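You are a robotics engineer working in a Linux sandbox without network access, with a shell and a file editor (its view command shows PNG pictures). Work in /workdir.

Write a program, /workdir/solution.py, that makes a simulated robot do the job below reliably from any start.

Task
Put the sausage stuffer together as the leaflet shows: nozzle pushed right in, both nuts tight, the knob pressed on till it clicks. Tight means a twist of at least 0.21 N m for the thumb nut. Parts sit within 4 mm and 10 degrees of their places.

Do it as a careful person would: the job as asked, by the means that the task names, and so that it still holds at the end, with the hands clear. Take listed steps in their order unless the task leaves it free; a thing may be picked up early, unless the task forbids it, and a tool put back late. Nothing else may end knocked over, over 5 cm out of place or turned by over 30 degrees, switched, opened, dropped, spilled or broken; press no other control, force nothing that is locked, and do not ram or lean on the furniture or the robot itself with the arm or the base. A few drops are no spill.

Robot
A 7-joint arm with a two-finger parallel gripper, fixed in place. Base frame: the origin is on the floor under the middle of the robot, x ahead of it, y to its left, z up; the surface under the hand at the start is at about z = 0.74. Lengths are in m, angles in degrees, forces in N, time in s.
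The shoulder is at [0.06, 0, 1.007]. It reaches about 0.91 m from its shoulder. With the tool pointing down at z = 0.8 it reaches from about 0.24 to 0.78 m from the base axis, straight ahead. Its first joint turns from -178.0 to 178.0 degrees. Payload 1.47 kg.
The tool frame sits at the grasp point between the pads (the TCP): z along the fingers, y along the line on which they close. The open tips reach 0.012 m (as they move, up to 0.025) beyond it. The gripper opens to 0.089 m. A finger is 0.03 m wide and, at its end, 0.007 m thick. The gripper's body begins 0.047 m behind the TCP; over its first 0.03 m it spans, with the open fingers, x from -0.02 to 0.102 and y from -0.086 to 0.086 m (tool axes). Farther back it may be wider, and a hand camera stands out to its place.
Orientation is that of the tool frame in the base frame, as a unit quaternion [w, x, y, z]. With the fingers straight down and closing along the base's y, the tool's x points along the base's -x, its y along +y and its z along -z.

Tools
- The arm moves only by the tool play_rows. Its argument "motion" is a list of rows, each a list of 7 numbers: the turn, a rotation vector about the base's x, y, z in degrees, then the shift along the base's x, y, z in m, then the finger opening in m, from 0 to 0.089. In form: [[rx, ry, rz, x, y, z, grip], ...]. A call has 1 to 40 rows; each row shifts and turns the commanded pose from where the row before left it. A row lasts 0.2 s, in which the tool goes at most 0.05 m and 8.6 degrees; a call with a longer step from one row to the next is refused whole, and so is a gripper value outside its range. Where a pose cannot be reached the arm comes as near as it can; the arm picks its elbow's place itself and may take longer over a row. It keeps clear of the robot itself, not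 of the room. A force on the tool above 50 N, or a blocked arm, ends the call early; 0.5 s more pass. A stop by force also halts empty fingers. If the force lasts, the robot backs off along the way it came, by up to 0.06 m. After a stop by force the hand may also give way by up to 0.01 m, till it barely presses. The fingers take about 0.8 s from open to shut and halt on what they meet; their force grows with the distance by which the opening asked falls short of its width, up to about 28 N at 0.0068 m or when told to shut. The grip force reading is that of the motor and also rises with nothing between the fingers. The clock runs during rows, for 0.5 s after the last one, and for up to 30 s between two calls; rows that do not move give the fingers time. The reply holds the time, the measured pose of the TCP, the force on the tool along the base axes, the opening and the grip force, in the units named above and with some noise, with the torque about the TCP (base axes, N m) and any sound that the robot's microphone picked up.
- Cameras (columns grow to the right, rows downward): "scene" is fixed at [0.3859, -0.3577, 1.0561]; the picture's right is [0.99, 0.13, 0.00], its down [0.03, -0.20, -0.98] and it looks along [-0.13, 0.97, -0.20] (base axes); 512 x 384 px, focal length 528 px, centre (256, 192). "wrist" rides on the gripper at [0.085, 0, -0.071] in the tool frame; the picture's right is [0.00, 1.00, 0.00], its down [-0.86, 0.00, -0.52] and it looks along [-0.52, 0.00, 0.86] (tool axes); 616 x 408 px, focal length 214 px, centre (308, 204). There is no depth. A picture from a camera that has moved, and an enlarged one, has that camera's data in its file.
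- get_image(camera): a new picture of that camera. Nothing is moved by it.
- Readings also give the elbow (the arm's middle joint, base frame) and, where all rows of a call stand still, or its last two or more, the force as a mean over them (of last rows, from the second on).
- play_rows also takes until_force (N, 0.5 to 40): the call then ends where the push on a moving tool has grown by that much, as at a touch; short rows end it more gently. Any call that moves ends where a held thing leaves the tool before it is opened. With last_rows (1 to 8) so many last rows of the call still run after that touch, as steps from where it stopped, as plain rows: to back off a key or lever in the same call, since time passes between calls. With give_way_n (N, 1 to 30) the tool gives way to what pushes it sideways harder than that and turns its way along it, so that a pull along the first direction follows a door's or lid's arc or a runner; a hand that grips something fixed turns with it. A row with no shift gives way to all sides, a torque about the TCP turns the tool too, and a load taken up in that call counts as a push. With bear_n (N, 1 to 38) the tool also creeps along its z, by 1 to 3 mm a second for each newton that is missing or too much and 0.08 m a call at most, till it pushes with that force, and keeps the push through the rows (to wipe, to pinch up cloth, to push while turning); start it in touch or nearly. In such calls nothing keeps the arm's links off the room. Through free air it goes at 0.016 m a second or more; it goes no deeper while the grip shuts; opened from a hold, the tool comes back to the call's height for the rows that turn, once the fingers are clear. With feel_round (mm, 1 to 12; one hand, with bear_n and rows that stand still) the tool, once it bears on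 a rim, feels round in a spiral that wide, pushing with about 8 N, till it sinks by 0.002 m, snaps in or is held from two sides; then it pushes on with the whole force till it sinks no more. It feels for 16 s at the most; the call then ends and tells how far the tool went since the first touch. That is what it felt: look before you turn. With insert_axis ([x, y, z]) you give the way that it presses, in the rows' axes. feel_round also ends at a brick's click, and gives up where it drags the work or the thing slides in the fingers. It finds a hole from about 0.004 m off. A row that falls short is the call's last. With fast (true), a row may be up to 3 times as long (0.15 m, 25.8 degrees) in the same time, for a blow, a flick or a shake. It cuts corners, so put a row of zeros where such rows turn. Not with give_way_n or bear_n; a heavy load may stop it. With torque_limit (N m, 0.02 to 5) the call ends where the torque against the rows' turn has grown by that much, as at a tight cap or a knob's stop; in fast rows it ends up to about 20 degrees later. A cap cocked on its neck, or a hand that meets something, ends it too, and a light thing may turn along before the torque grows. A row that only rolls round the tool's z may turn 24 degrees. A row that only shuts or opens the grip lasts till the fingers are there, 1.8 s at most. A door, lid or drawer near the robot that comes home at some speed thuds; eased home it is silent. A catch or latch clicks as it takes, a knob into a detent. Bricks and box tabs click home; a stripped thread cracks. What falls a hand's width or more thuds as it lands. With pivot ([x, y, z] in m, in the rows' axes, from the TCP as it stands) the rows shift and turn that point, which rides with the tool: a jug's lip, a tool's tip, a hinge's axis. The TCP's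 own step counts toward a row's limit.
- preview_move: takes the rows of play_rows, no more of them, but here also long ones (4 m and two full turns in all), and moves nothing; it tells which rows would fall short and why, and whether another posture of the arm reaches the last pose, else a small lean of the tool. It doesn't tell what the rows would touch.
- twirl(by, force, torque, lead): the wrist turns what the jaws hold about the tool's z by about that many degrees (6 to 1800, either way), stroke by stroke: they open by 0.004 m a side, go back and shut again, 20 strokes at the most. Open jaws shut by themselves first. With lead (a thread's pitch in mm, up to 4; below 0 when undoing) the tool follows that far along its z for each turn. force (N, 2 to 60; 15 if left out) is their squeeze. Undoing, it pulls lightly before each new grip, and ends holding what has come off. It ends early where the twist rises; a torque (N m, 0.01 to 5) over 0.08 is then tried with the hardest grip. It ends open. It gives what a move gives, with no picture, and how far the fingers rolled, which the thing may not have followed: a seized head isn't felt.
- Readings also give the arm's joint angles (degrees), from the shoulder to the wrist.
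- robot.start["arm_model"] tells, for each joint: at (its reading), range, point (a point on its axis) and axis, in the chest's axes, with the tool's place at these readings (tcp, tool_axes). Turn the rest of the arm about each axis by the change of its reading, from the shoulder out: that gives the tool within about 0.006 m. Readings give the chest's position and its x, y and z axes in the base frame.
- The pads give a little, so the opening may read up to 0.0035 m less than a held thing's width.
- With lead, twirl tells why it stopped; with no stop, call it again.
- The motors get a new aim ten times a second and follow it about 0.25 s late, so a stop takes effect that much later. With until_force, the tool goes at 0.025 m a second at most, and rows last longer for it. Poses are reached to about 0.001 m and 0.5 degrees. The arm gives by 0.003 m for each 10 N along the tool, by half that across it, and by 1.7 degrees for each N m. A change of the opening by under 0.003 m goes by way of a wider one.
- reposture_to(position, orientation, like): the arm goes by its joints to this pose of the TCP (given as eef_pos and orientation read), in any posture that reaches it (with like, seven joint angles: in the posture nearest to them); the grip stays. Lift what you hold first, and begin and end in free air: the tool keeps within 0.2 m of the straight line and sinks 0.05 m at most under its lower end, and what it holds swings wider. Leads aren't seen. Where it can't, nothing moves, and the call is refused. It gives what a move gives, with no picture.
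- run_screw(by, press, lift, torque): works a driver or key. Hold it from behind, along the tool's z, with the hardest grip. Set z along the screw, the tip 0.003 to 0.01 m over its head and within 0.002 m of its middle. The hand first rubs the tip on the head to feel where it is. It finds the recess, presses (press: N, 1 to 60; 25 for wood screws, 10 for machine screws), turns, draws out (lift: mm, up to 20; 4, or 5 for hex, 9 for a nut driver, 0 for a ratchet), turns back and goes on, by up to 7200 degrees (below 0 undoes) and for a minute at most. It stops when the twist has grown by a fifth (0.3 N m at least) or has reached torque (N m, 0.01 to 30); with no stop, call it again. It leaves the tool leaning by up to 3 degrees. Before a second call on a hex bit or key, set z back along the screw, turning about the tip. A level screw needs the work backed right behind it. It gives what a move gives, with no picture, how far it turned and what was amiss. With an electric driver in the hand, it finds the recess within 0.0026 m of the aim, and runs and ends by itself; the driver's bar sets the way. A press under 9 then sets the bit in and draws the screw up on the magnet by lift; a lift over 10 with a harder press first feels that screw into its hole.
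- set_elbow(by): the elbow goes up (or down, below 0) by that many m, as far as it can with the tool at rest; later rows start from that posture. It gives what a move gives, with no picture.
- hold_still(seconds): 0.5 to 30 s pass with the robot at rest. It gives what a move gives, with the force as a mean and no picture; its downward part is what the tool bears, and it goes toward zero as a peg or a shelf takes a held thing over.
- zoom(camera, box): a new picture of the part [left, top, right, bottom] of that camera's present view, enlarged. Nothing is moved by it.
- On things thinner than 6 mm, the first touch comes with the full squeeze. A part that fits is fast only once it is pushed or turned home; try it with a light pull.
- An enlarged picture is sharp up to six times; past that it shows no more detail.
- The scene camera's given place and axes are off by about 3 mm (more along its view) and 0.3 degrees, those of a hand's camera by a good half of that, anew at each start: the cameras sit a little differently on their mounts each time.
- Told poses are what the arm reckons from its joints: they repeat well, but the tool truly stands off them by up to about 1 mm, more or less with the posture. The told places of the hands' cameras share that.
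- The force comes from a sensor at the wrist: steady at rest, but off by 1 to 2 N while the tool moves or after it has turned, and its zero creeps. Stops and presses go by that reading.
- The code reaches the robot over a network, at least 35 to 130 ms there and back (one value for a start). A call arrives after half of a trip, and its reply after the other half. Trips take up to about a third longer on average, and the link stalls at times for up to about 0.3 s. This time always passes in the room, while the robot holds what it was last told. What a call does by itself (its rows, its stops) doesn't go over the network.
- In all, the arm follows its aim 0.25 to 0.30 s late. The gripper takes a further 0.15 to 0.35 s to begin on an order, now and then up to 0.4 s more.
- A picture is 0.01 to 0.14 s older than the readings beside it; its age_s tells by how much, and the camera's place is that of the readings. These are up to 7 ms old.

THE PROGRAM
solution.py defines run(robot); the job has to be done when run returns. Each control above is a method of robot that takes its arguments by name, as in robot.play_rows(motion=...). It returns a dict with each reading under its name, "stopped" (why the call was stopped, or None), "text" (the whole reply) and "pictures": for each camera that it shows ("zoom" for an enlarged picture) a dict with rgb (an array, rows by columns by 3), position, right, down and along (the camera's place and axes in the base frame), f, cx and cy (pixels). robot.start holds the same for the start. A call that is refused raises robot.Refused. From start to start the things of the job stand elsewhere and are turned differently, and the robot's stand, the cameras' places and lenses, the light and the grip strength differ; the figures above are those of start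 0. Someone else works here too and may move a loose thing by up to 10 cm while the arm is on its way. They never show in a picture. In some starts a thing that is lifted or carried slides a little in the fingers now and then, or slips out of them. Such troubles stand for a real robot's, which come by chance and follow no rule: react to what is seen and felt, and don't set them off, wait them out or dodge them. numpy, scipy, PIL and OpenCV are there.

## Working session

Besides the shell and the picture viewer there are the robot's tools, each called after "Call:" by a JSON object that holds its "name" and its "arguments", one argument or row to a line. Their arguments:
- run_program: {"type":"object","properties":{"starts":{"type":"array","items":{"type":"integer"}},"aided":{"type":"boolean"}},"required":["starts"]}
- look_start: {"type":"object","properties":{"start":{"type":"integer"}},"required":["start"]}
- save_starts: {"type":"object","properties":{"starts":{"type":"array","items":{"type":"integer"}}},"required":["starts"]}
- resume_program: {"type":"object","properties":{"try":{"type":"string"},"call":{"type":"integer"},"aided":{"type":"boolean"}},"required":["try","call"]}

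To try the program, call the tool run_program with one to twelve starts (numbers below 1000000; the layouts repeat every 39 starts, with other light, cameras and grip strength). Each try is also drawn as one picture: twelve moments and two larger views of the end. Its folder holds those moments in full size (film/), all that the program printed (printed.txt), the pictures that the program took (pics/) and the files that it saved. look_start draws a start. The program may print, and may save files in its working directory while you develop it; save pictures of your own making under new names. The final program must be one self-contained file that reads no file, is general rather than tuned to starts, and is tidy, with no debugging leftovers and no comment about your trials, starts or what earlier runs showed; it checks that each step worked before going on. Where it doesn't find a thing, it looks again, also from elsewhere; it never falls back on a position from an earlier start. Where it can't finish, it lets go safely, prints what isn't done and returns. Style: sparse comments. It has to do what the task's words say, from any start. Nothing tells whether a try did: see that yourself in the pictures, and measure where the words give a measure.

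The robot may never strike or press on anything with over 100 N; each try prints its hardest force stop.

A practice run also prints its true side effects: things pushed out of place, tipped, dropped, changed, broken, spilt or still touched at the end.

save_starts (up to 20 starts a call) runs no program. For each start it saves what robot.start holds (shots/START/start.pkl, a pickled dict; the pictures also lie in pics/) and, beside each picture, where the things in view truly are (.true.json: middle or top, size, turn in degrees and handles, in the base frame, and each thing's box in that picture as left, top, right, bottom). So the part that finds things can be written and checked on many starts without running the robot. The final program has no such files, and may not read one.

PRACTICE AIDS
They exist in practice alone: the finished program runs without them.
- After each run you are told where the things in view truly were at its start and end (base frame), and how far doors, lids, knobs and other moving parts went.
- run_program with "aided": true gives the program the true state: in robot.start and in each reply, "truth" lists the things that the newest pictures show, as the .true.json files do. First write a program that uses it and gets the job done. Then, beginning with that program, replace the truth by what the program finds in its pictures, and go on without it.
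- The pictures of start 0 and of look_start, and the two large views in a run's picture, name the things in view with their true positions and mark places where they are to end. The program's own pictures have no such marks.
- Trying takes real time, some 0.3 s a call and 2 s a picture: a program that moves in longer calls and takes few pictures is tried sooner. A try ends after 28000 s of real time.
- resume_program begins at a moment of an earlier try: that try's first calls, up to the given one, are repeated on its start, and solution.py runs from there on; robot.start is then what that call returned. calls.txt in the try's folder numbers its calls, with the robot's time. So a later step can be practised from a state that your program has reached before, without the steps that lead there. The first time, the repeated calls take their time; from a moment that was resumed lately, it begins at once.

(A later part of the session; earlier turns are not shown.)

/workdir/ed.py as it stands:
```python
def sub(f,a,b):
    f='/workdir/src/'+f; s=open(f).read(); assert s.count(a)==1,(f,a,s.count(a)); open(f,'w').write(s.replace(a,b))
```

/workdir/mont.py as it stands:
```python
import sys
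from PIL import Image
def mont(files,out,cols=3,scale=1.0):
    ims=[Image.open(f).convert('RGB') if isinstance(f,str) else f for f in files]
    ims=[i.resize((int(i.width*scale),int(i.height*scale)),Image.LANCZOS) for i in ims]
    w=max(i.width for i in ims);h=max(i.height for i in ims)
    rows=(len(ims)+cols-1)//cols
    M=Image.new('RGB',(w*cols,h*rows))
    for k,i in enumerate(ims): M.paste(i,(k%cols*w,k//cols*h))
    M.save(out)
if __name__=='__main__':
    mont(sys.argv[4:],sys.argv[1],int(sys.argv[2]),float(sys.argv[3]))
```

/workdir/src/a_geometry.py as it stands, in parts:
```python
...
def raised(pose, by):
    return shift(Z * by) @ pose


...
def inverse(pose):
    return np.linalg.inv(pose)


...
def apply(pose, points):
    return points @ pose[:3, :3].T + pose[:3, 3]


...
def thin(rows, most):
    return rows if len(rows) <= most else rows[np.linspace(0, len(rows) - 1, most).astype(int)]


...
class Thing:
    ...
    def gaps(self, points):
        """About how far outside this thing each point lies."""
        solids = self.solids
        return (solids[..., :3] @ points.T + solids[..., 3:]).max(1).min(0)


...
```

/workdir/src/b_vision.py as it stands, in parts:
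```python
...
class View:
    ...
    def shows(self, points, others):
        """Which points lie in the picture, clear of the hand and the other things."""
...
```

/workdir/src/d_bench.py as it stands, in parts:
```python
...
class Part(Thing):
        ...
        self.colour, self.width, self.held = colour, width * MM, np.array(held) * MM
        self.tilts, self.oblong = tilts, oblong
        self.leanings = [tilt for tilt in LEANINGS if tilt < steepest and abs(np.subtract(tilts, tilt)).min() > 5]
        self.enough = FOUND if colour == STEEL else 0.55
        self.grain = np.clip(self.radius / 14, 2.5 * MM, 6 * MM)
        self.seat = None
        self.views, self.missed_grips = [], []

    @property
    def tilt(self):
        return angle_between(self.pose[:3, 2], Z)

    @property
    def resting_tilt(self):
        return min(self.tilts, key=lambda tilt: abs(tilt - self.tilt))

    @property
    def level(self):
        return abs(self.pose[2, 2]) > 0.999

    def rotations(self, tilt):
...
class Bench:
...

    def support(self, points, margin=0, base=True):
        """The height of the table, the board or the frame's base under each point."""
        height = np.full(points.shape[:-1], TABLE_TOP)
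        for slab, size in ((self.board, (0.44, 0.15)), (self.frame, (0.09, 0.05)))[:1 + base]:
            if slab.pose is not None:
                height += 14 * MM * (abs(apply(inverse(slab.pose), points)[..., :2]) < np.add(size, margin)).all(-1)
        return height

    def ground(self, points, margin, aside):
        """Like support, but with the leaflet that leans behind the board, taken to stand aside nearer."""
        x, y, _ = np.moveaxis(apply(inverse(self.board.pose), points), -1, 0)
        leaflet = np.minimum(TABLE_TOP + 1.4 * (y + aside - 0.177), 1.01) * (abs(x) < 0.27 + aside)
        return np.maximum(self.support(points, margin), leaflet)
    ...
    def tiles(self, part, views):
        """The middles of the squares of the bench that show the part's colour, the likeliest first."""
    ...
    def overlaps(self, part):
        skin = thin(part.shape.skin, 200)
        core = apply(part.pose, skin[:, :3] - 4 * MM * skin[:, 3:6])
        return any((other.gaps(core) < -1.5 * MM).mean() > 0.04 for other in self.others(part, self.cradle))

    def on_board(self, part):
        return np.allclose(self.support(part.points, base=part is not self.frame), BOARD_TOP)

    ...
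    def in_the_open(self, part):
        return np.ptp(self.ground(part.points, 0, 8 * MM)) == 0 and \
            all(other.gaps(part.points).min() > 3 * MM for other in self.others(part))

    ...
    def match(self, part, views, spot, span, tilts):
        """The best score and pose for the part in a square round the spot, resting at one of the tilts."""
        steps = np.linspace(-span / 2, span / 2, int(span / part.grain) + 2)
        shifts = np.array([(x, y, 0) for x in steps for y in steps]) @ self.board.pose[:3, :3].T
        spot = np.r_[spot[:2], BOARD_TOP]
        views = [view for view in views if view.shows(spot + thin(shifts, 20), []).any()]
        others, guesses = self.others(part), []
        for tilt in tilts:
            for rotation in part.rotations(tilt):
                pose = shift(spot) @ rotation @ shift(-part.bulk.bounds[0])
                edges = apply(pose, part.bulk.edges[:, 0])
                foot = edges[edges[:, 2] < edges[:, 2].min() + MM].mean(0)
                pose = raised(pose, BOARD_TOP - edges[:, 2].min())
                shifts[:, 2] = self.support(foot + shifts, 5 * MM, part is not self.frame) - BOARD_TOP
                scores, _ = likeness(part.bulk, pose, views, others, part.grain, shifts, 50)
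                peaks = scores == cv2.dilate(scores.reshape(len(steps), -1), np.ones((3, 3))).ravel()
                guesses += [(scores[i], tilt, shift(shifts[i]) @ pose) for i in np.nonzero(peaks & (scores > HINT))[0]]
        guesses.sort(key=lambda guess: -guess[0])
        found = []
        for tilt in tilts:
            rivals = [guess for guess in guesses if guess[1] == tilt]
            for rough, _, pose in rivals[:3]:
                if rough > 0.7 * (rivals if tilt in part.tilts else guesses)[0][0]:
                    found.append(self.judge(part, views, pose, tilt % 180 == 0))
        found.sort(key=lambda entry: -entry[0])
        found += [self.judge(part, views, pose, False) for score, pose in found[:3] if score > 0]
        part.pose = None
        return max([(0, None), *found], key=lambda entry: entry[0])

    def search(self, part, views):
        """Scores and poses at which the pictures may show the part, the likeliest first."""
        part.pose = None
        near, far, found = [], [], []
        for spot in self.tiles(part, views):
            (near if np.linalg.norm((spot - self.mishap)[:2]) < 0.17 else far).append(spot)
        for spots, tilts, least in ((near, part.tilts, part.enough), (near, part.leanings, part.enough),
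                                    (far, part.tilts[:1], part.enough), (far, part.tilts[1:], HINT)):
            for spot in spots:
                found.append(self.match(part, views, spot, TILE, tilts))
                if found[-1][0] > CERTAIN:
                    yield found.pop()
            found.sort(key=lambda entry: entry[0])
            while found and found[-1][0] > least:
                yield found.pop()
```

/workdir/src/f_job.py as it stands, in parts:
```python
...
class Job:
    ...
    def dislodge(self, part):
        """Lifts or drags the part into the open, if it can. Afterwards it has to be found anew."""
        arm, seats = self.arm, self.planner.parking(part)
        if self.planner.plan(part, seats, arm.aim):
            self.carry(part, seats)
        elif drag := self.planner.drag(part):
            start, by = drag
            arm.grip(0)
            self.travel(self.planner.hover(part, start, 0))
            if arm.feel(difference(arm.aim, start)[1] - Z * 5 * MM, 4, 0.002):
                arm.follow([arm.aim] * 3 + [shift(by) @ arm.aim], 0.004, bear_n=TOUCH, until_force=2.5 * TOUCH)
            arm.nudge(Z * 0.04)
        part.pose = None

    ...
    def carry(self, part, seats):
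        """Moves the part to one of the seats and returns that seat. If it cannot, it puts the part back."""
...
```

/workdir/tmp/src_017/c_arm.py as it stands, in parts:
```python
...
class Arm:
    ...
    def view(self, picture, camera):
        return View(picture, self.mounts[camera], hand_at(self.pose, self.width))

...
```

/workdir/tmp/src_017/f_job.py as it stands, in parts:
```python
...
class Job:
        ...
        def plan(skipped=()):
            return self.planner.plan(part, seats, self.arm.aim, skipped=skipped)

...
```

```bash
cd /workdir; cat t_dbg.py; echo ------; cat t_study.py; echo -----; cat vt.py; echo ----; grep -n "DROP\|verify\|studied\|candidate\|STEP" runs/026_start43/log.txt | head -40; cat runs/026_start43/printed.txt | head -30
```

```text
from t_study import *
run,name,n1,n2=sys.argv[1:5]; run='runs/'+run
fs=[f'{run}/v{int(n):03d}.pkl' for n in (n1,n2)]
b,tr=scene(run,fs[-1]); vs=[loadview(f) for f in fs]; p=[p for p in b.parts if p.name.endswith(name)][0]
t=[t for v in vs for t in v.truth if t['name'].split()[-1]==name][0]; print(t['centre'],t['tilt'],t['yaw'])
sh=Bench.sharpen
def sh2(self,part,views,level):
    a=part.pose; r=likeness(part.bulk,a,views,self.others(part),part.grain,most=50)[0][0]; sh(self,part,views,level)
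    print('guess tilt %.0f rough %.2f err'%(angle_between(a[:3,2],Z),r),np.round((apply(a,part.middle)-t['centre'])*1000),'-> tilt %.0f'%part.tilt,np.round((part.centre-t['centre'])*1000),'plaus',self.plausible(part),'bal',self.balanced(part),'score %.2f %.2f'%self.score(part,views),'all %.2f %.2f'%tuple(likeness(part.shape,part.pose,views,self.others(part),g*MM,most=300,contours=False)[0][0] for g in (1.5,0.7)))
Bench.sharpen=sh2
for d in ([0.008,-0.008,0],[-0.003,0.002,0]):
    sc,p.pose=b.match(p,vs,np.array(t['centre'])+d,10*p.grain,(*p.tilts,*p.leanings)); print('=>',sc)
mont([draw(v,[p],1) for v in vs],'tmp/a.png',2,1)
------
# replay all study pairs of some runs offline against the truth
from vt import *
import re, multiprocessing as mp
log=lambda *a:None
def scene(run,f):
    b=Bench(); tr={}; fs=[g for g in sorted(glob.glob(f'{run}/v*.pkl'))]
    for g in [g for g in fs if g<=f][-14:]+[f]:
        for t in pickle.load(open(g,'rb'))['truth'] or []: tr[t['name']]=t
    for g in fs[:8]+fs:
        if g not in fs[:8] and any('blue board' in k for k in tr): break
        for t in pickle.load(open(g,'rb'))['truth'] or []: tr.setdefault(t['name'],t)
    for t in tr.values():
        n=t['name'].split()[-1]
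        if 'green' in t['name']: continue
        if n in ('board','frame','piston','barrel','crossbar') and t['tilt']<3: getattr(b,n).pose=from_truth(t).pose
    if b.board.pose is None: b.board.pose=b.frame.pose@shift([0,-0.03,0])
    if b.board.pose[:3,1]@b.board.pose[:3,3]<0: b.board.pose=b.board.pose@turn(Z*180)
    return b,tr
def cases(run):
    pics=[]; out=[]; seen=[]
    for l in open(run+'/log.txt'):
        m=re.match(r'\s+#(\d+) pic .*study',l)
        if m: pics.append(f'{run}/v{int(m[1]):03d}.pkl')
        m=re.match(r'\s+@ (.*) studied (\S+)',l)
        if m: out.append((run,m[1],pics[-2:],m[2]))
    return out
def one(c):
    run,name,fs,old=c; b,tr=scene(run,fs[-1]); vs=[loadview(f) for f in fs]; p=[p for p in b.parts if p.name==name][0]
    # the spot that was looked at
    o=[v.eye for v in vs]; d=[unit(v.pose[:3,:3]@np.r_[(v.size/2-v.middle)/v.f,1]) for v in vs]
    c=np.mean([v.hand.pose[:3,3] for v in vs],0)
    A=sum(np.eye(3)-np.outer(x,x) for x in d); c2=np.linalg.solve(A,sum((np.eye(3)-np.outer(x,x))@e for x,e in zip(d,o)))
    if np.linalg.norm((c2-c)[:2])>0.03: c=c2
    ts=[t for v in vs for t in v.truth if t['name'].split()[-1]==name.split()[-1]]
    t=min(ts,key=lambda t:np.linalg.norm((t['centre']-c)[:2]),default=None)
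    near=t is not None and np.linalg.norm((t['centre']-c)[:2])<0.035
    if near and np.linalg.norm((t['centre']-c)[:2])>0.015: c=np.array(t['centre'])+[0.008,-0.008,0]
    t0=time.time(); sc,p.pose=b.match(p,vs,c,10*p.grain,(*p.tilts,*p.leanings))
    err=np.linalg.norm(p.centre-t['centre'])*1000 if p.pose is not None and t else 999
    good=(err<5 and abs(p.tilt-t['tilt'])<8 or err<5 and 'ring' in name and abs(180-p.tilt-t['tilt'])<8) and sc>p.enough if near else sc<p.enough or err<5
    return good,f"{fs[0][5:]} {name} near={near} old={old} new={sc:.2f} err={err:.0f} tilt={p.tilt if p.pose is not None else -1:.0f}/{t and t['tilt']} {time.time()-t0:.0f}s"
if __name__=='__main__':
    cs=[c for r in sys.argv[1:] for c in cases(r.rstrip('/'))]; n=0
    with mp.Pool(2) as pool:
        for good,m in pool.imap(one,cs):
            n+=good
            print("ok " if good else "BAD",m,flush=True)
    print(n,len(cs))
-----
# offline helpers
import pickle,glob,json,time,sys
src=''.join(open(f).read() for f in sorted(glob.glob('/workdir/src/[a-y]_*.py')))
exec(compile(src,'core','exec'))
from PIL import Image
from mont import mont
def qpose(p,q):
    T=shift(p);T[:3,:3]=Rotation.from_quat([*q[1:],q[0]]).as_matrix();return T
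def loadview(f,mount=None):
    d=pickle.load(open(f,'rb'))
    T=qpose(d['pos'],d['quat']); mount=mount if mount is not None else d['mount'] if 'mount' in d else inverse(T)@camera_pose(d['pic'])
    v=View(d['pic'],mount,hand_at(T,d['grip']))
    v.raw=d['pic']['rgb'];v.truth=d.get('truth');return v
SH={'frame':FRAME,'barrel':BARREL,'nozzle':NOZZLE,'piston':PISTON,'crossbar':CROSSBAR,'nut':NUT,'ring':RING,'knob':KNOB,'board':BOARD}
def from_truth(t):
    n=t['name'].split()[-1]
    if n not in SH: return None
    th=Thing(n,SH[n]); R=turn(Z*t['yaw'])
    if n=='nozzle': R=R@turn(X*90)
    elif t['tilt']>5: R=R@turn(X*t['tilt'])
    th.pose=shift(t['centre'])@R@shift(-th.middle)
    if n=='board': th.pose[2,3]=BOARD_TOP
    elif t['tilt']<5: th.pose[2,3]=t['foot_top_z'][0]
    return th
def draw(v,things,scale=2,hand=False,col=(0,255,0)):
    im=cv2.resize(v.raw,None,fx=scale,fy=scale,interpolation=cv2.INTER_CUBIC)
    for t in things:
        if t.pose is None: continue
        p,n,_=v.edge_points(t.shape,t.pose,[o for o in things if o is not t and o.pose is not None and o.name!='board'])
        for u in v.project(p)[0]: cv2.circle(im,tuple(int(x) for x in (u*scale-0.5)*8),6,col,-1,cv2.LINE_AA,3)
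    if hand:
        h=v.hand; r=h.shape.outline(apply(inverse(h.pose),v.eye))
        u,d=v.project(apply(h.pose,r[:,:3]))
        for w in u[d>0.01]: cv2.circle(im,tuple(int(x) for x in w*scale),2,(255,0,255),-1)
    return Image.fromarray(im)
----
1:STEP barrel in the frame
18:   @ crossbar candidate 0.67 c=[568.2 262.1 760.5] tilt=0.0 yaw=169.4 ERR=[-0.8  0.1  0.5] true tilt=0 yaw=-10.0
19:   @ barrel candidate 0.68 c=[274.6 678.7 809. ] tilt=0.0 yaw=-20.2 ERR=[-0.4  0.7 -0. ] true tilt=0 yaw=-20.0
24:   @ barrel studied 0.60 c=[275.5 678.6 809. ] tilt=0.0 yaw=-20.1 ERR=[ 0.5  0.6 -0. ] true tilt=0 yaw=-20.0
25:   @ piston candidate 0.81 c=[218.2 503.6 837.5] tilt=0.0 yaw=-0.0 ERR=[-0.8  0.6  0.5] true tilt=0 yaw=-100.0
26:   @ nozzle candidate 0.74 c=[123.  704.  772.1] tilt=91.6 yaw=-45.9 ERR=[-1.   0.   1.1] true tilt=90 yaw=-45.0
27:   @ knob candidate 0.80 c=[445.5 240.6 771. ] tilt=0.0 yaw=0.0 ERR=[-1.5  0.6  0. ] true tilt=0 yaw=28.0
28:   @ stop ring candidate 0.71 c=[321.2 411.4 762.9] tilt=0.0 yaw=0.0 ERR=[-0.8 -0.6 -0.1] true tilt=0 yaw=-102.0
29:   @ first nut candidate 0.81 c=[359.  324.5 763. ] tilt=0.0 yaw=0.0 ERR=[-1.  -0.5  0. ] true tilt=0 yaw=81.0
30:   @ second nut candidate 0.86 c=[429.5 340.2 763. ] tilt=0.0 yaw=0.0 ERR=[-1.5  0.2  0. ] true tilt=0 yaw=31.0
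45:DROP barrel
49:  #33 grip<views_round<verify t=104/256 p=[0.3389, 0.5373, 0.9759] F=[0.0, 0.0, 0.0] g=0.0886 q=[53, 27, 13, 80, -6, 74, 114] 
50:  #34 pic wrist f=675 look<views_round<verify
52:  #36 pic wrist f=600 look<views_round<verify
54:   verify barrel [5.2 3.4 0.1] [-5.5  6.3 -1.8] 0.23
63:   @ barrel candidate 0.48 c=[489.  619.1 784.9] tilt=116.7 yaw=-146.8 ERR=[154.   88.1 -42.1] true tilt=22 yaw=-42.0
68:   @ barrel studied 0.39 c=[479.6 624.2 802.5] tilt=17.5 yaw=-44.7 ERR=[144.6  93.2 -24.5] true tilt=22 yaw=-42.0
69:   @ barrel candidate 0.48 c=[489.  619.1 784.9] tilt=116.7 yaw=-146.8 ERR=[154.   88.1 -42.1] true tilt=22 yaw=-42.0
70:   @ barrel candidate 0.51 c=[569.2 543.6 761.3] tilt=87.1 yaw=29.6 ERR=[234.2  12.6 -65.7] true tilt=22 yaw=-42.0
75:   @ barrel studied 0.40 c=[581.3 524.5 795.4] tilt=12.8 yaw=-54.8 ERR=[246.3  -6.5 -31.6] true tilt=22 yaw=-42.0
76:   @ barrel candidate 0.46 c=[345.3 763.5 768.4] tilt=86.1 yaw=24.8 ERR=[ 10.3 232.5 -58.6] true tilt=22 yaw=-42.0
81:   @ barrel studied 0.30 c=[356.6 759.1 781.2] tilt=110.8 yaw=-82.7 ERR=[ 21.6 228.1 -45.8] true tilt=22 yaw=-42.0
82:   @ barrel candidate 0.42 c=[487.2 623.3 766.2] tilt=94.3 yaw=-155.4 ERR=[152.2  92.3 -60.8] true tilt=22 yaw=-42.0
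87:   @ barrel studied 0.38 c=[473.1 630.  799.2] tilt=13.8 yaw=-34.8 ERR=[138.1  99.  -27.8] true tilt=22 yaw=-42.0
88:   @ barrel candidate 0.42 c=[416.2 684.7 794. ] tilt=41.3 yaw=-60.3 ERR=[ 81.2 153.7 -33. ] true tilt=22 yaw=-42.0
93:   @ barrel studied 0.34 c=[408.8 683.  775.7] tilt=109.8 yaw=-142.1 ERR=[ 73.8 152.  -51.3] true tilt=22 yaw=-42.0
104:   @ barrel candidate 0.38 c=[354.7 523.2 814.9] tilt=100.0 yaw=-108.9 ERR=[ 19.7  -7.8 -12.1] true tilt=22 yaw=-42.0
109:   @ barrel studied 0.15 c=[341.5 539.2 818.1] tilt=93.2 yaw=-168.2 ERR=[ 6.5  8.2 -8.9] true tilt=22 yaw=-42.0
110:   @ barrel candidate 0.36 c=[783.8 280.6 767.9] tilt=93.5 yaw=-7.6 ERR=[ 448.8 -250.4  -59.1] true tilt=22 yaw=-42.0
115:   @ barrel studied 0.16 c=[775.7 288.8 795. ] tilt=0.0 yaw=119.9 ERR=[ 440.7 -242.2  -32. ] true tilt=22 yaw=-42.0
116:   @ barrel candidate 0.36 c=[508.6 614.8 784.8] tilt=115.4 yaw=-161.8 ERR=[173.6  83.8 -42.2] true tilt=22 yaw=-42.0
121:   @ barrel studied 0.38 c=[497.7 613.  783. ] tilt=80.6 yaw=-1.6 ERR=[162.7  82.  -44. ] true tilt=22 yaw=-42.0
122:   @ barrel candidate 0.35 c=[308.  568.  808.5] tilt=98.0 yaw=22.1 ERR=[-27.   37.  -18.5] true tilt=22 yaw=-42.0
127:   @ barrel studied 0.27 c=[315.6 569.4 798.7] tilt=98.0 yaw=-157.9 ERR=[-19.4  38.4 -28.3] true tilt=22 yaw=-42.0
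128:   @ barrel candidate 0.33 c=[654.2 288.7 788.8] tilt=92.7 yaw=-50.5 ERR=[ 319.2 -242.3  -38.2] true tilt=22 yaw=-42.0
133:   @ barrel studied 0.16 c=[672.3 299.6 793.6] tilt=91.6 yaw=138.8 ERR=[ 337.3 -231.4  -33.4] true tilt=22 yaw=-42.0
142:   @ barrel candidate 0.43 c=[481.2 632.6 800.2] tilt=116.5 yaw=142.7 ERR=[146.2 101.6 -26.8] true tilt=22 yaw=-42.0
147:   @ barrel studied 0.30 c=[463.5 636.3 802.2] tilt=49.7 yaw=-37.1 ERR=[128.5 105.3 -24.8] true tilt=22 yaw=-42.0
148:   @ barrel candidate 0.40 c=[499.9 620.4 760.2] tilt=93.0 yaw=-148.3 ERR=[164.9  89.4 -66.8] true tilt=22 yaw=-42.0
153:   @ barrel studied 0.36 c=[473.1 633.5 791. ] tilt=12.3 yaw=-54.8 ERR=[138.1 102.5 -36. ] true tilt=22 yaw=-42.0
DROP barrel [0.37  0.57  0.943]
trying again: the barrel is not to be seen in its place
Stopped: not to be seen: barrel. Not done: barrel in the frame, nozzle pushed in, piston in the barrel, crossbar on the posts, first nut tight, second nut tight, stop ring on the rod, knob clicked on
```

```bash
cd /workdir; export OMP_NUM_THREADS=1; timeout 500 python3 t_dbg.py 026_start43 barrel 34 36 | tail -40
```

```text
guess tilt 45 rough 0.60 err [ 31. -10.  -8.] -> tilt 42 [ 29. -22.  -8.] plaus True bal True score 0.45 0.94 all 0.44 0.44
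guess tilt 45 rough 0.52 err [25. -8. -8.] -> tilt 36 [ 25. -19.  -8.] plaus True bal True score 0.45 0.92 all 0.43 0.43
guess tilt 45 rough 0.58 err [25. -5. -8.] -> tilt 31 [ 21. -19.  -3.] plaus True bal True score 0.45 1.00 all 0.47 0.47
guess tilt 68 rough 0.47 err [ 11.  10. -22.] -> tilt 110 [12.  6.  1.] plaus True bal True score 0.28 0.92 all 0.28 0.28
guess tilt 68 rough 0.48 err [ 12.  11. -22.] -> tilt 70 [  4.   5. -17.] plaus True bal True score 0.31 0.91 all 0.31 0.31
guess tilt 68 rough 0.47 err [ 17.  10. -22.] -> tilt 57 [ 11.   1. -20.] plaus False bal True score 0.31 0.93 all 0.29 0.29
guess tilt 82 rough 0.45 err [ 18.  16. -34.] -> tilt 101 [ 11.  11. -35.] plaus False bal True score 0.25 0.91 all 0.25 0.25
guess tilt 82 rough 0.46 err [  9.   6. -34.] -> tilt 105 [  6.   4. -28.] plaus True bal True score 0.28 0.94 all 0.27 0.27
guess tilt 82 rough 0.45 err [ 32.   2. -34.] -> tilt 106 [ 30.  -8. -30.] plaus True bal True score 0.34 0.97 all 0.31 0.31
guess tilt 103 rough 0.49 err [ 12.   9. -30.] -> tilt 102 [ 21.  14. -23.] plaus True bal True score 0.25 0.95 all 0.25 0.25
guess tilt 103 rough 0.48 err [ 13.  16. -30.] -> tilt 102 [14.  6. -9.] plaus True bal True score 0.28 0.96 all 0.26 0.26
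guess tilt 103 rough 0.44 err [  7.  10. -30.] -> tilt 68 [ 17.  13. -22.] plaus True bal True score 0.30 0.91 all 0.27 0.27
guess tilt 115 rough 0.50 err [ 14.   7. -20.] -> tilt 114 [ 20.  11. -19.] plaus True bal True score 0.32 0.94 all 0.34 0.34
guess tilt 115 rough 0.47 err [ 14.  14. -20.] -> tilt 109 [16.  7. -5.] plaus True bal True score 0.24 0.92 all 0.25 0.25
guess tilt 31 rough 0.62 err [ 21. -19.  -3.] -> tilt 24 [23. -6.  6.] plaus False bal True score 0.46 0.93 all 0.52 0.52
guess tilt 42 rough 0.60 err [ 29. -22.  -8.] -> tilt 33 [24.  1. -3.] plaus True bal True score 0.40 1.00 all 0.45 0.45
guess tilt 36 rough 0.60 err [ 25. -19.  -8.] -> tilt 31 [ 24. -16.  -1.] plaus True bal True score 0.33 1.00 all 0.39 0.39
=> 0.3847351377849565
guess tilt 0 rough 0.52 err [  0. -16.  -4.] -> tilt 0 [ 1.  6. -4.] plaus False bal True score 0.34 0.92 all 0.35 0.35
guess tilt 90 rough 0.44 err [ 16.  18. -42.] -> tilt 99 [ 10.  15. -40.] plaus False bal True score 0.27 0.83 all 0.28 0.28
guess tilt 90 rough 0.45 err [  0.  21. -42.] -> tilt 93 [  2.  19. -17.] plaus False bal True score 0.25 0.92 all 0.23 0.23
guess tilt 90 rough 0.32 err [ 10.  24. -42.] -> tilt 84 [ 11.  28. -28.] plaus False bal True score 0.30 0.90 all 0.28 0.28
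guess tilt 14 rough 0.60 err [-1. -3. -1.] -> tilt 20 [ 2. -4. -2.] plaus False bal True score 0.34 0.97 all 0.40 0.40
guess tilt 14 rough 0.46 err [-2. -2. -1.] -> tilt 8 [-0.  9. -2.] plaus False bal True score 0.34 0.98 all 0.35 0.35
guess tilt 14 rough 0.53 err [-4. -0. -1.] -> tilt 20 [ 2. -5. -2.] plaus False bal True score 0.34 0.96 all 0.40 0.40
guess tilt 28 rough 0.57 err [ 8.  5. -2.] -> tilt 22 [0. 0. 0.] plaus False bal True score 0.66 0.93 all 0.69 0.69
guess tilt 28 rough 0.67 err [ 7. -9. -2.] -> tilt 15 [11.  5.  0.] plaus False bal True score 0.33 0.93 all 0.37 0.37
guess tilt 28 rough 0.65 err [ 9. -7. -2.] -> tilt 20 [ 3. -5. -2.] plaus False bal True score 0.34 0.96 all 0.40 0.40
guess tilt 45 rough 0.50 err [14. -5. -8.] -> tilt 41 [18. -1.  9.] plaus False bal True score 0.41 0.97 all 0.37 0.37
guess tilt 45 rough 0.49 err [17. -3. -8.] -> tilt 33 [15.  5.  7.] plaus True bal True score 0.48 1.00 all 0.46 0.46
guess tilt 45 rough 0.44 err [-1. 17. -8.] -> tilt 54 [ 2.  7. -9.] plaus False bal True score 0.29 0.94 all 0.30 0.30
guess tilt 68 rough 0.47 err [  9.  11. -22.] -> tilt 112 [12.  6.  1.] plaus True bal True score 0.28 0.92 all 0.28 0.28
guess tilt 68 rough 0.42 err [  2.   9. -22.] -> tilt 113 [11.  8.  2.] plaus True bal True score 0.26 0.98 all 0.25 0.25
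guess tilt 68 rough 0.47 err [ 12.   7. -22.] -> tilt 57 [ 2.  4. -9.] plaus True bal True score 0.31 0.94 all 0.30 0.30
guess tilt 82 rough 0.47 err [  9.  13. -34.] -> tilt 101 [ 18.  14. -24.] plaus True bal True score 0.26 0.94 all 0.26 0.26
guess tilt 103 rough 0.48 err [ 11.   9. -30.] -> tilt 104 [ 21.  13. -23.] plaus True bal True score 0.27 0.94 all 0.28 0.28
guess tilt 33 rough 0.56 err [15.  5.  7.] -> tilt 23 [ 4. -1. -1.] plaus False bal True score 0.40 0.97 all 0.46 0.46
guess tilt 57 rough 0.49 err [ 2.  4. -9.] -> tilt 53 [ 2.  3. -8.] plaus True bal True score 0.32 0.96 all 0.31 0.31
guess tilt 112 rough 0.41 err [12.  6.  1.] -> tilt 71 [  3.   3. -14.] plaus True bal True score 0.30 0.93 all 0.28 0.28
=> 0.38503210328434834
```

```bash
cd /workdir; cp -r src tmp/src_027pre; cat > tmp/p1.py <<'EOF'
from ed import sub
sub('d_bench.py', '''        """The height of the table, the board or the frame's base under each point."""
''', '''        """The height of the table, the board, the frame's base or the seated crossbar under each point."""
''')
sub('d_bench.py', '''.all(-1)
        return height
''', '''.all(-1)
        if self.bridged:
            local = apply(inverse(self.crossbar.pose), points)
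            above = (abs(local[..., :2]) < np.add((0.08, 0.015), margin)).all(-1) & (local[..., 2] > 0)
            height[above] = self.crossbar.pose[2, 3] + 13 * MM
        return height
''')
sub('d_bench.py', '''    def support(self, points''', '''    @property
    def bridged(self):
        return self.crossbar.seat is not None and self.crossbar.pose is not None

    def support(self, points''')
sub('d_bench.py', '''        return any((other.gaps(core) < -1.5 * MM).mean() > 0.04 for other in self.others(part, self.cradle))
''', '''        in_collar = part is self.barrel and np.linalg.norm((part.pose - self.frame.pose)[:2, 3]) < 0.02
        others = self.others(part, self.cradle, self.frame if in_collar else None)
        return any((other.gaps(core) < -1.5 * MM).mean() > 0.04 for other in others)
''')
sub('d_bench.py', '''        shifts = np.array([(x, y, 0) for x in steps for y in steps]) @ self.board.pose[:3, :3].T
        spot = np.r_[spot[:2], BOARD_TOP]
        views = [view for view in views if view.shows(spot + thin(shifts, 20), []).any()]
''', '''        grid = np.array([(x, y, 0) for x in steps for y in steps]) @ self.board.pose[:3, :3].T
        views = [view for view in views if view.shows(spot + thin(grid, 20), []).any()]
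''')
sub('d_bench.py', '''                foot = edges[edges[:, 2] < edges[:, 2].min() + MM].mean(0)
                pose = raised(pose, BOARD_TOP - edges[:, 2].min())
                shifts[:, 2] = self.support(foot + shifts, 5 * MM, part is not self.frame) - BOARD_TOP
''', '''                foot = np.r_[edges[edges[:, 2] < edges[:, 2].min() + MM, :2].mean(0), spot[2]]
                pose = raised(pose, BOARD_TOP - edges[:, 2].min())
                shifts = grid + np.outer(self.support(foot + grid, 5 * MM, part is not self.frame) - BOARD_TOP, Z)
''')
sub('d_bench.py', '''        for spot in self.tiles(part, views):
            (near''', '''        ledges = apply(self.crossbar.pose, np.array([(-40, 0, 25), (40, 0, 25)]) * MM) if self.bridged else []
        for spot in (*self.tiles(part, views), *ledges):
            (near''')
sub('f_job.py', '''        if self.planner.plan(part, seats, arm.aim):
            self.carry(part, seats)
''', '''        if not self.bench.in_the_open(part) and self.planner.plan(part, seats, arm.aim):
            self.carry(part, seats)
''')
EOF
PYTHONPATH=.:$PYTHONPATH python3 tmp/p1.py; cat t_srch.py; grep -n "DROP\|STEP" runs/026_start50/log.txt runs/026_start46/log.txt; cat runs/026_start50/printed.txt runs/026_start46/printed.txt | head -40
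```

```text
# replay the searches after drops: rank of the true place among the candidates
from t_study import *
from itertools import islice
def groups(run):
    out=[]; pics=[]; prev=False; names=set(); step=0; last=None; mis=None
    for l in open(run+'/log.txt'):
        m=re.search(r' p=(\[.*?\])',l)
        if m and 'withdraw<attempt' in l and last: mis=last; last=None
        elif m and 'withdraw' not in l: last=eval(m[1])
        m=re.match(r'\s+#(\d+) pic .*look<locate',l)
        if m:
            if not prev: pics=[]; names=set()
            pics.append(f'{run}/v{int(m[1]):03d}.pkl'); prev=True
        elif re.match(r'\s+@',l) or 'pic' in l: prev=False
        m=re.match(r'\s+@ (.*) candidate',l)
        if m and m[1] not in names and int(pics[0][-7:-4])>25: names.add(m[1]); out.append((run,m[1],list(pics)[-4:],mis))
    return out
def two(c):
    run,name,fs,mis=c; b,tr=scene(run,fs[-1]); vs=[loadview(f) for f in fs]; p=[p for p in b.parts if p.name==name][0]
    ts={t['name']:t for v in vs for t in v.truth}
    for t in ts.values():
        n=t['name'].split()[-1]
        q={'ring':b.ring,'knob':b.knob}.get(n)
        if q is not None and t['tilt']<3: q.pose=from_truth(t).pose
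    ts=[t for t in ts.values() if t['name'].split()[-1]==name.split()[-1]]
    fit(b.board,vs,b.others(p),(0,0,3,0.03,0.03,0),(30*MM,15*MM,6*MM,3*MM))
    if mis: b.mishap=np.array(mis)
    t0=time.time(); res=[]; ok=False
    for sc,P in islice(b.search(p,vs),6):
        e=min([np.linalg.norm(apply(P,p.middle)-t['centre']) for t in ts],default=9)
        res.append((round(float(sc),2),round(e*1000),round(angle_between(P[:3,2],Z))))
        if e<0.025: ok=True; break
    return ok and len(res)<3,f"{fs[0][5:]} {name} {[(t['centre'],t['tilt']) for t in ts]} {mis} {res} {time.time()-t0:.0f}s"
if __name__=='__main__':
    cs=[c for r in sys.argv[1:] for c in groups(r.rstrip('/'))[:6]]; n=0
    with mp.Pool(2) as pool:
        for good,m in pool.imap(two,cs):
            n+=good; print('ok ' if good else 'BAD',m,flush=True)
    print(n,len(cs))
runs/026_start50/log.txt:1:STEP barrel in the frame
runs/026_start50/log.txt:164:STEP nozzle pushed in
runs/026_start50/log.txt:200:STEP piston in the barrel
runs/026_start50/log.txt:215:DROP piston
runs/026_start50/log.txt:444:STEP crossbar on the posts
runs/026_start50/log.txt:479:STEP first nut tight
runs/026_start50/log.txt:514:STEP second nut tight
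runs/026_start50/log.txt:529:DROP second nut
runs/026_start50/log.txt:608:STEP stop ring on the rod
runs/026_start50/log.txt:623:DROP stop ring
runs/026_start50/log.txt:673:STEP knob clicked on
runs/026_start50/log.txt:688:DROP knob
runs/026_start46/log.txt:1:STEP barrel in the frame
runs/026_start46/log.txt:60:DROP barrel
runs/026_start46/log.txt:139:STEP nozzle pushed in
runs/026_start46/log.txt:154:DROP nozzle
runs/026_start46/log.txt:209:STEP piston in the barrel
runs/026_start46/log.txt:246:STEP crossbar on the posts
runs/026_start46/log.txt:261:DROP crossbar
trying again: the barrel does not sit right
DROP piston [0.495 0.051 1.037]
trying again: test drop
trying again: the part slipped out of the fingers
DROP second nut [ 0.469 -0.164  0.811]
trying again: test drop
DROP stop ring [0.298 0.092 0.901]
trying again: test drop
DROP knob [0.45  0.038 0.983]
trying again: test drop
Stopped: not to be seen: knob. Not done: knob clicked on
DROP barrel [0.22  0.418 0.898]
trying again: test drop
DROP nozzle [0.174 0.446 0.841]
trying again: test drop
DROP crossbar [0.43  0.404 0.876]
trying again: test drop
trying again: the part slipped out of the fingers
trying again: the crossbar could not be taken where it lay
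trying again: the crossbar could not be taken where it lay
trying again: the crossbar could not be taken where it lay
trying again: the crossbar could not be taken where it lay
trying again: the crossbar could not be taken where it lay
trying again: the crossbar could not be taken where it lay
Stopped: a step went wrong too often. Not done: crossbar on the posts, first nut tight, second nut tight, stop ring on the rod, knob clicked on
```

```bash
cd /workdir; cat > tmp/p2.py <<'EOF'
from ed import sub
sub('f_job.py', '''        if not self.bench.in_the_open(part) and self.planner.plan(part, seats, arm.aim):
''', '''        if not (self.bench.on_board(part) and self.bench.in_the_open(part)) and self.planner.plan(part, seats, arm.aim):
''')
EOF
PYTHONPATH=.:$PYTHONPATH python3 tmp/p2.py; sh build.sh dev; export OMP_NUM_THREADS=1; timeout 550 python3 t_study.py runs/026_start41 runs/026_start49 | tail -22
```

```text
1900 solution.py
BAD 026_start41/v261.pkl second nut near=True old=0.60 new=0.00 err=999 tilt=-1/90 0s
BAD 026_start41/v326.pkl stop ring near=True old=0.97 new=0.00 err=999 tilt=-1/0 0s
BAD 026_start49/v019.pkl crossbar near=True old=0.90 new=0.00 err=999 tilt=-1/0 0s
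ok  026_start49/v023.pkl barrel near=True old=0.67 new=0.65 err=1 tilt=0/0 4s
ok  026_start49/v048.pkl barrel near=False old=0.33 new=0.00 err=999 tilt=-1/30 0s
ok  026_start49/v052.pkl barrel near=False old=0.40 new=0.00 err=999 tilt=-1/30 0s
BAD 026_start49/v056.pkl barrel near=True old=0.54 new=0.00 err=999 tilt=-1/30 0s
ok  026_start49/v064.pkl stop ring near=False old=0.00 new=0.00 err=999 tilt=-1/90 0s
BAD 026_start49/v075.pkl stop ring near=True old=0.79 new=0.00 err=999 tilt=-1/90 0s
BAD 026_start49/v102.pkl stop ring near=True old=0.80 new=0.00 err=999 tilt=-1/90 0s
ok  026_start49/v122.pkl barrel near=True old=0.63 new=0.60 err=0 tilt=0/0 4s
BAD 026_start49/v169.pkl nozzle near=True old=0.76 new=0.00 err=999 tilt=-1/95 0s
ok  026_start49/v216.pkl piston near=True old=0.68 new=0.68 err=1 tilt=102/102 3s
ok  026_start49/v236.pkl piston near=True old=0.71 new=0.71 err=1 tilt=98/98 2s
BAD 026_start49/v304.pkl crossbar near=True old=0.96 new=0.00 err=999 tilt=-1/0 0s
BAD 026_start49/v349.pkl first nut near=True old=0.86 new=0.00 err=999 tilt=-1/0 0s
BAD 026_start49/v394.pkl second nut near=True old=0.58 new=0.00 err=999 tilt=-1/59 0s
BAD 026_start49/v414.pkl second nut near=True old=0.69 new=0.00 err=999 tilt=-1/42 0s
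BAD 026_start49/v442.pkl second nut near=True old=0.76 new=0.00 err=999 tilt=-1/42 0s
BAD 026_start49/v547.pkl knob near=True old=0.88 new=0.00 err=999 tilt=-1/0 0s
BAD 026_start49/v570.pkl knob near=True old=0.87 new=0.00 err=999 tilt=-1/0 0s
8 27
```

```bash
cd /workdir; sed -i 's/^    t0=time.time(); sc,p.pose=b.match(p,vs,c,10/    c=np.r_[c[:2],t["centre"][2] if near else 0.77]\n    t0=time.time(); sc,p.pose=b.match(p,vs,c,10/' t_study.py; export OMP_NUM_THREADS=1; timeout 550 python3 t_study.py runs/026_start41 runs/026_start49 | grep -v "^ok"
```

```text
BAD 026_start49/v075.pkl stop ring near=True old=0.79 new=0.79 err=3 tilt=79/90 1s
26 27
```

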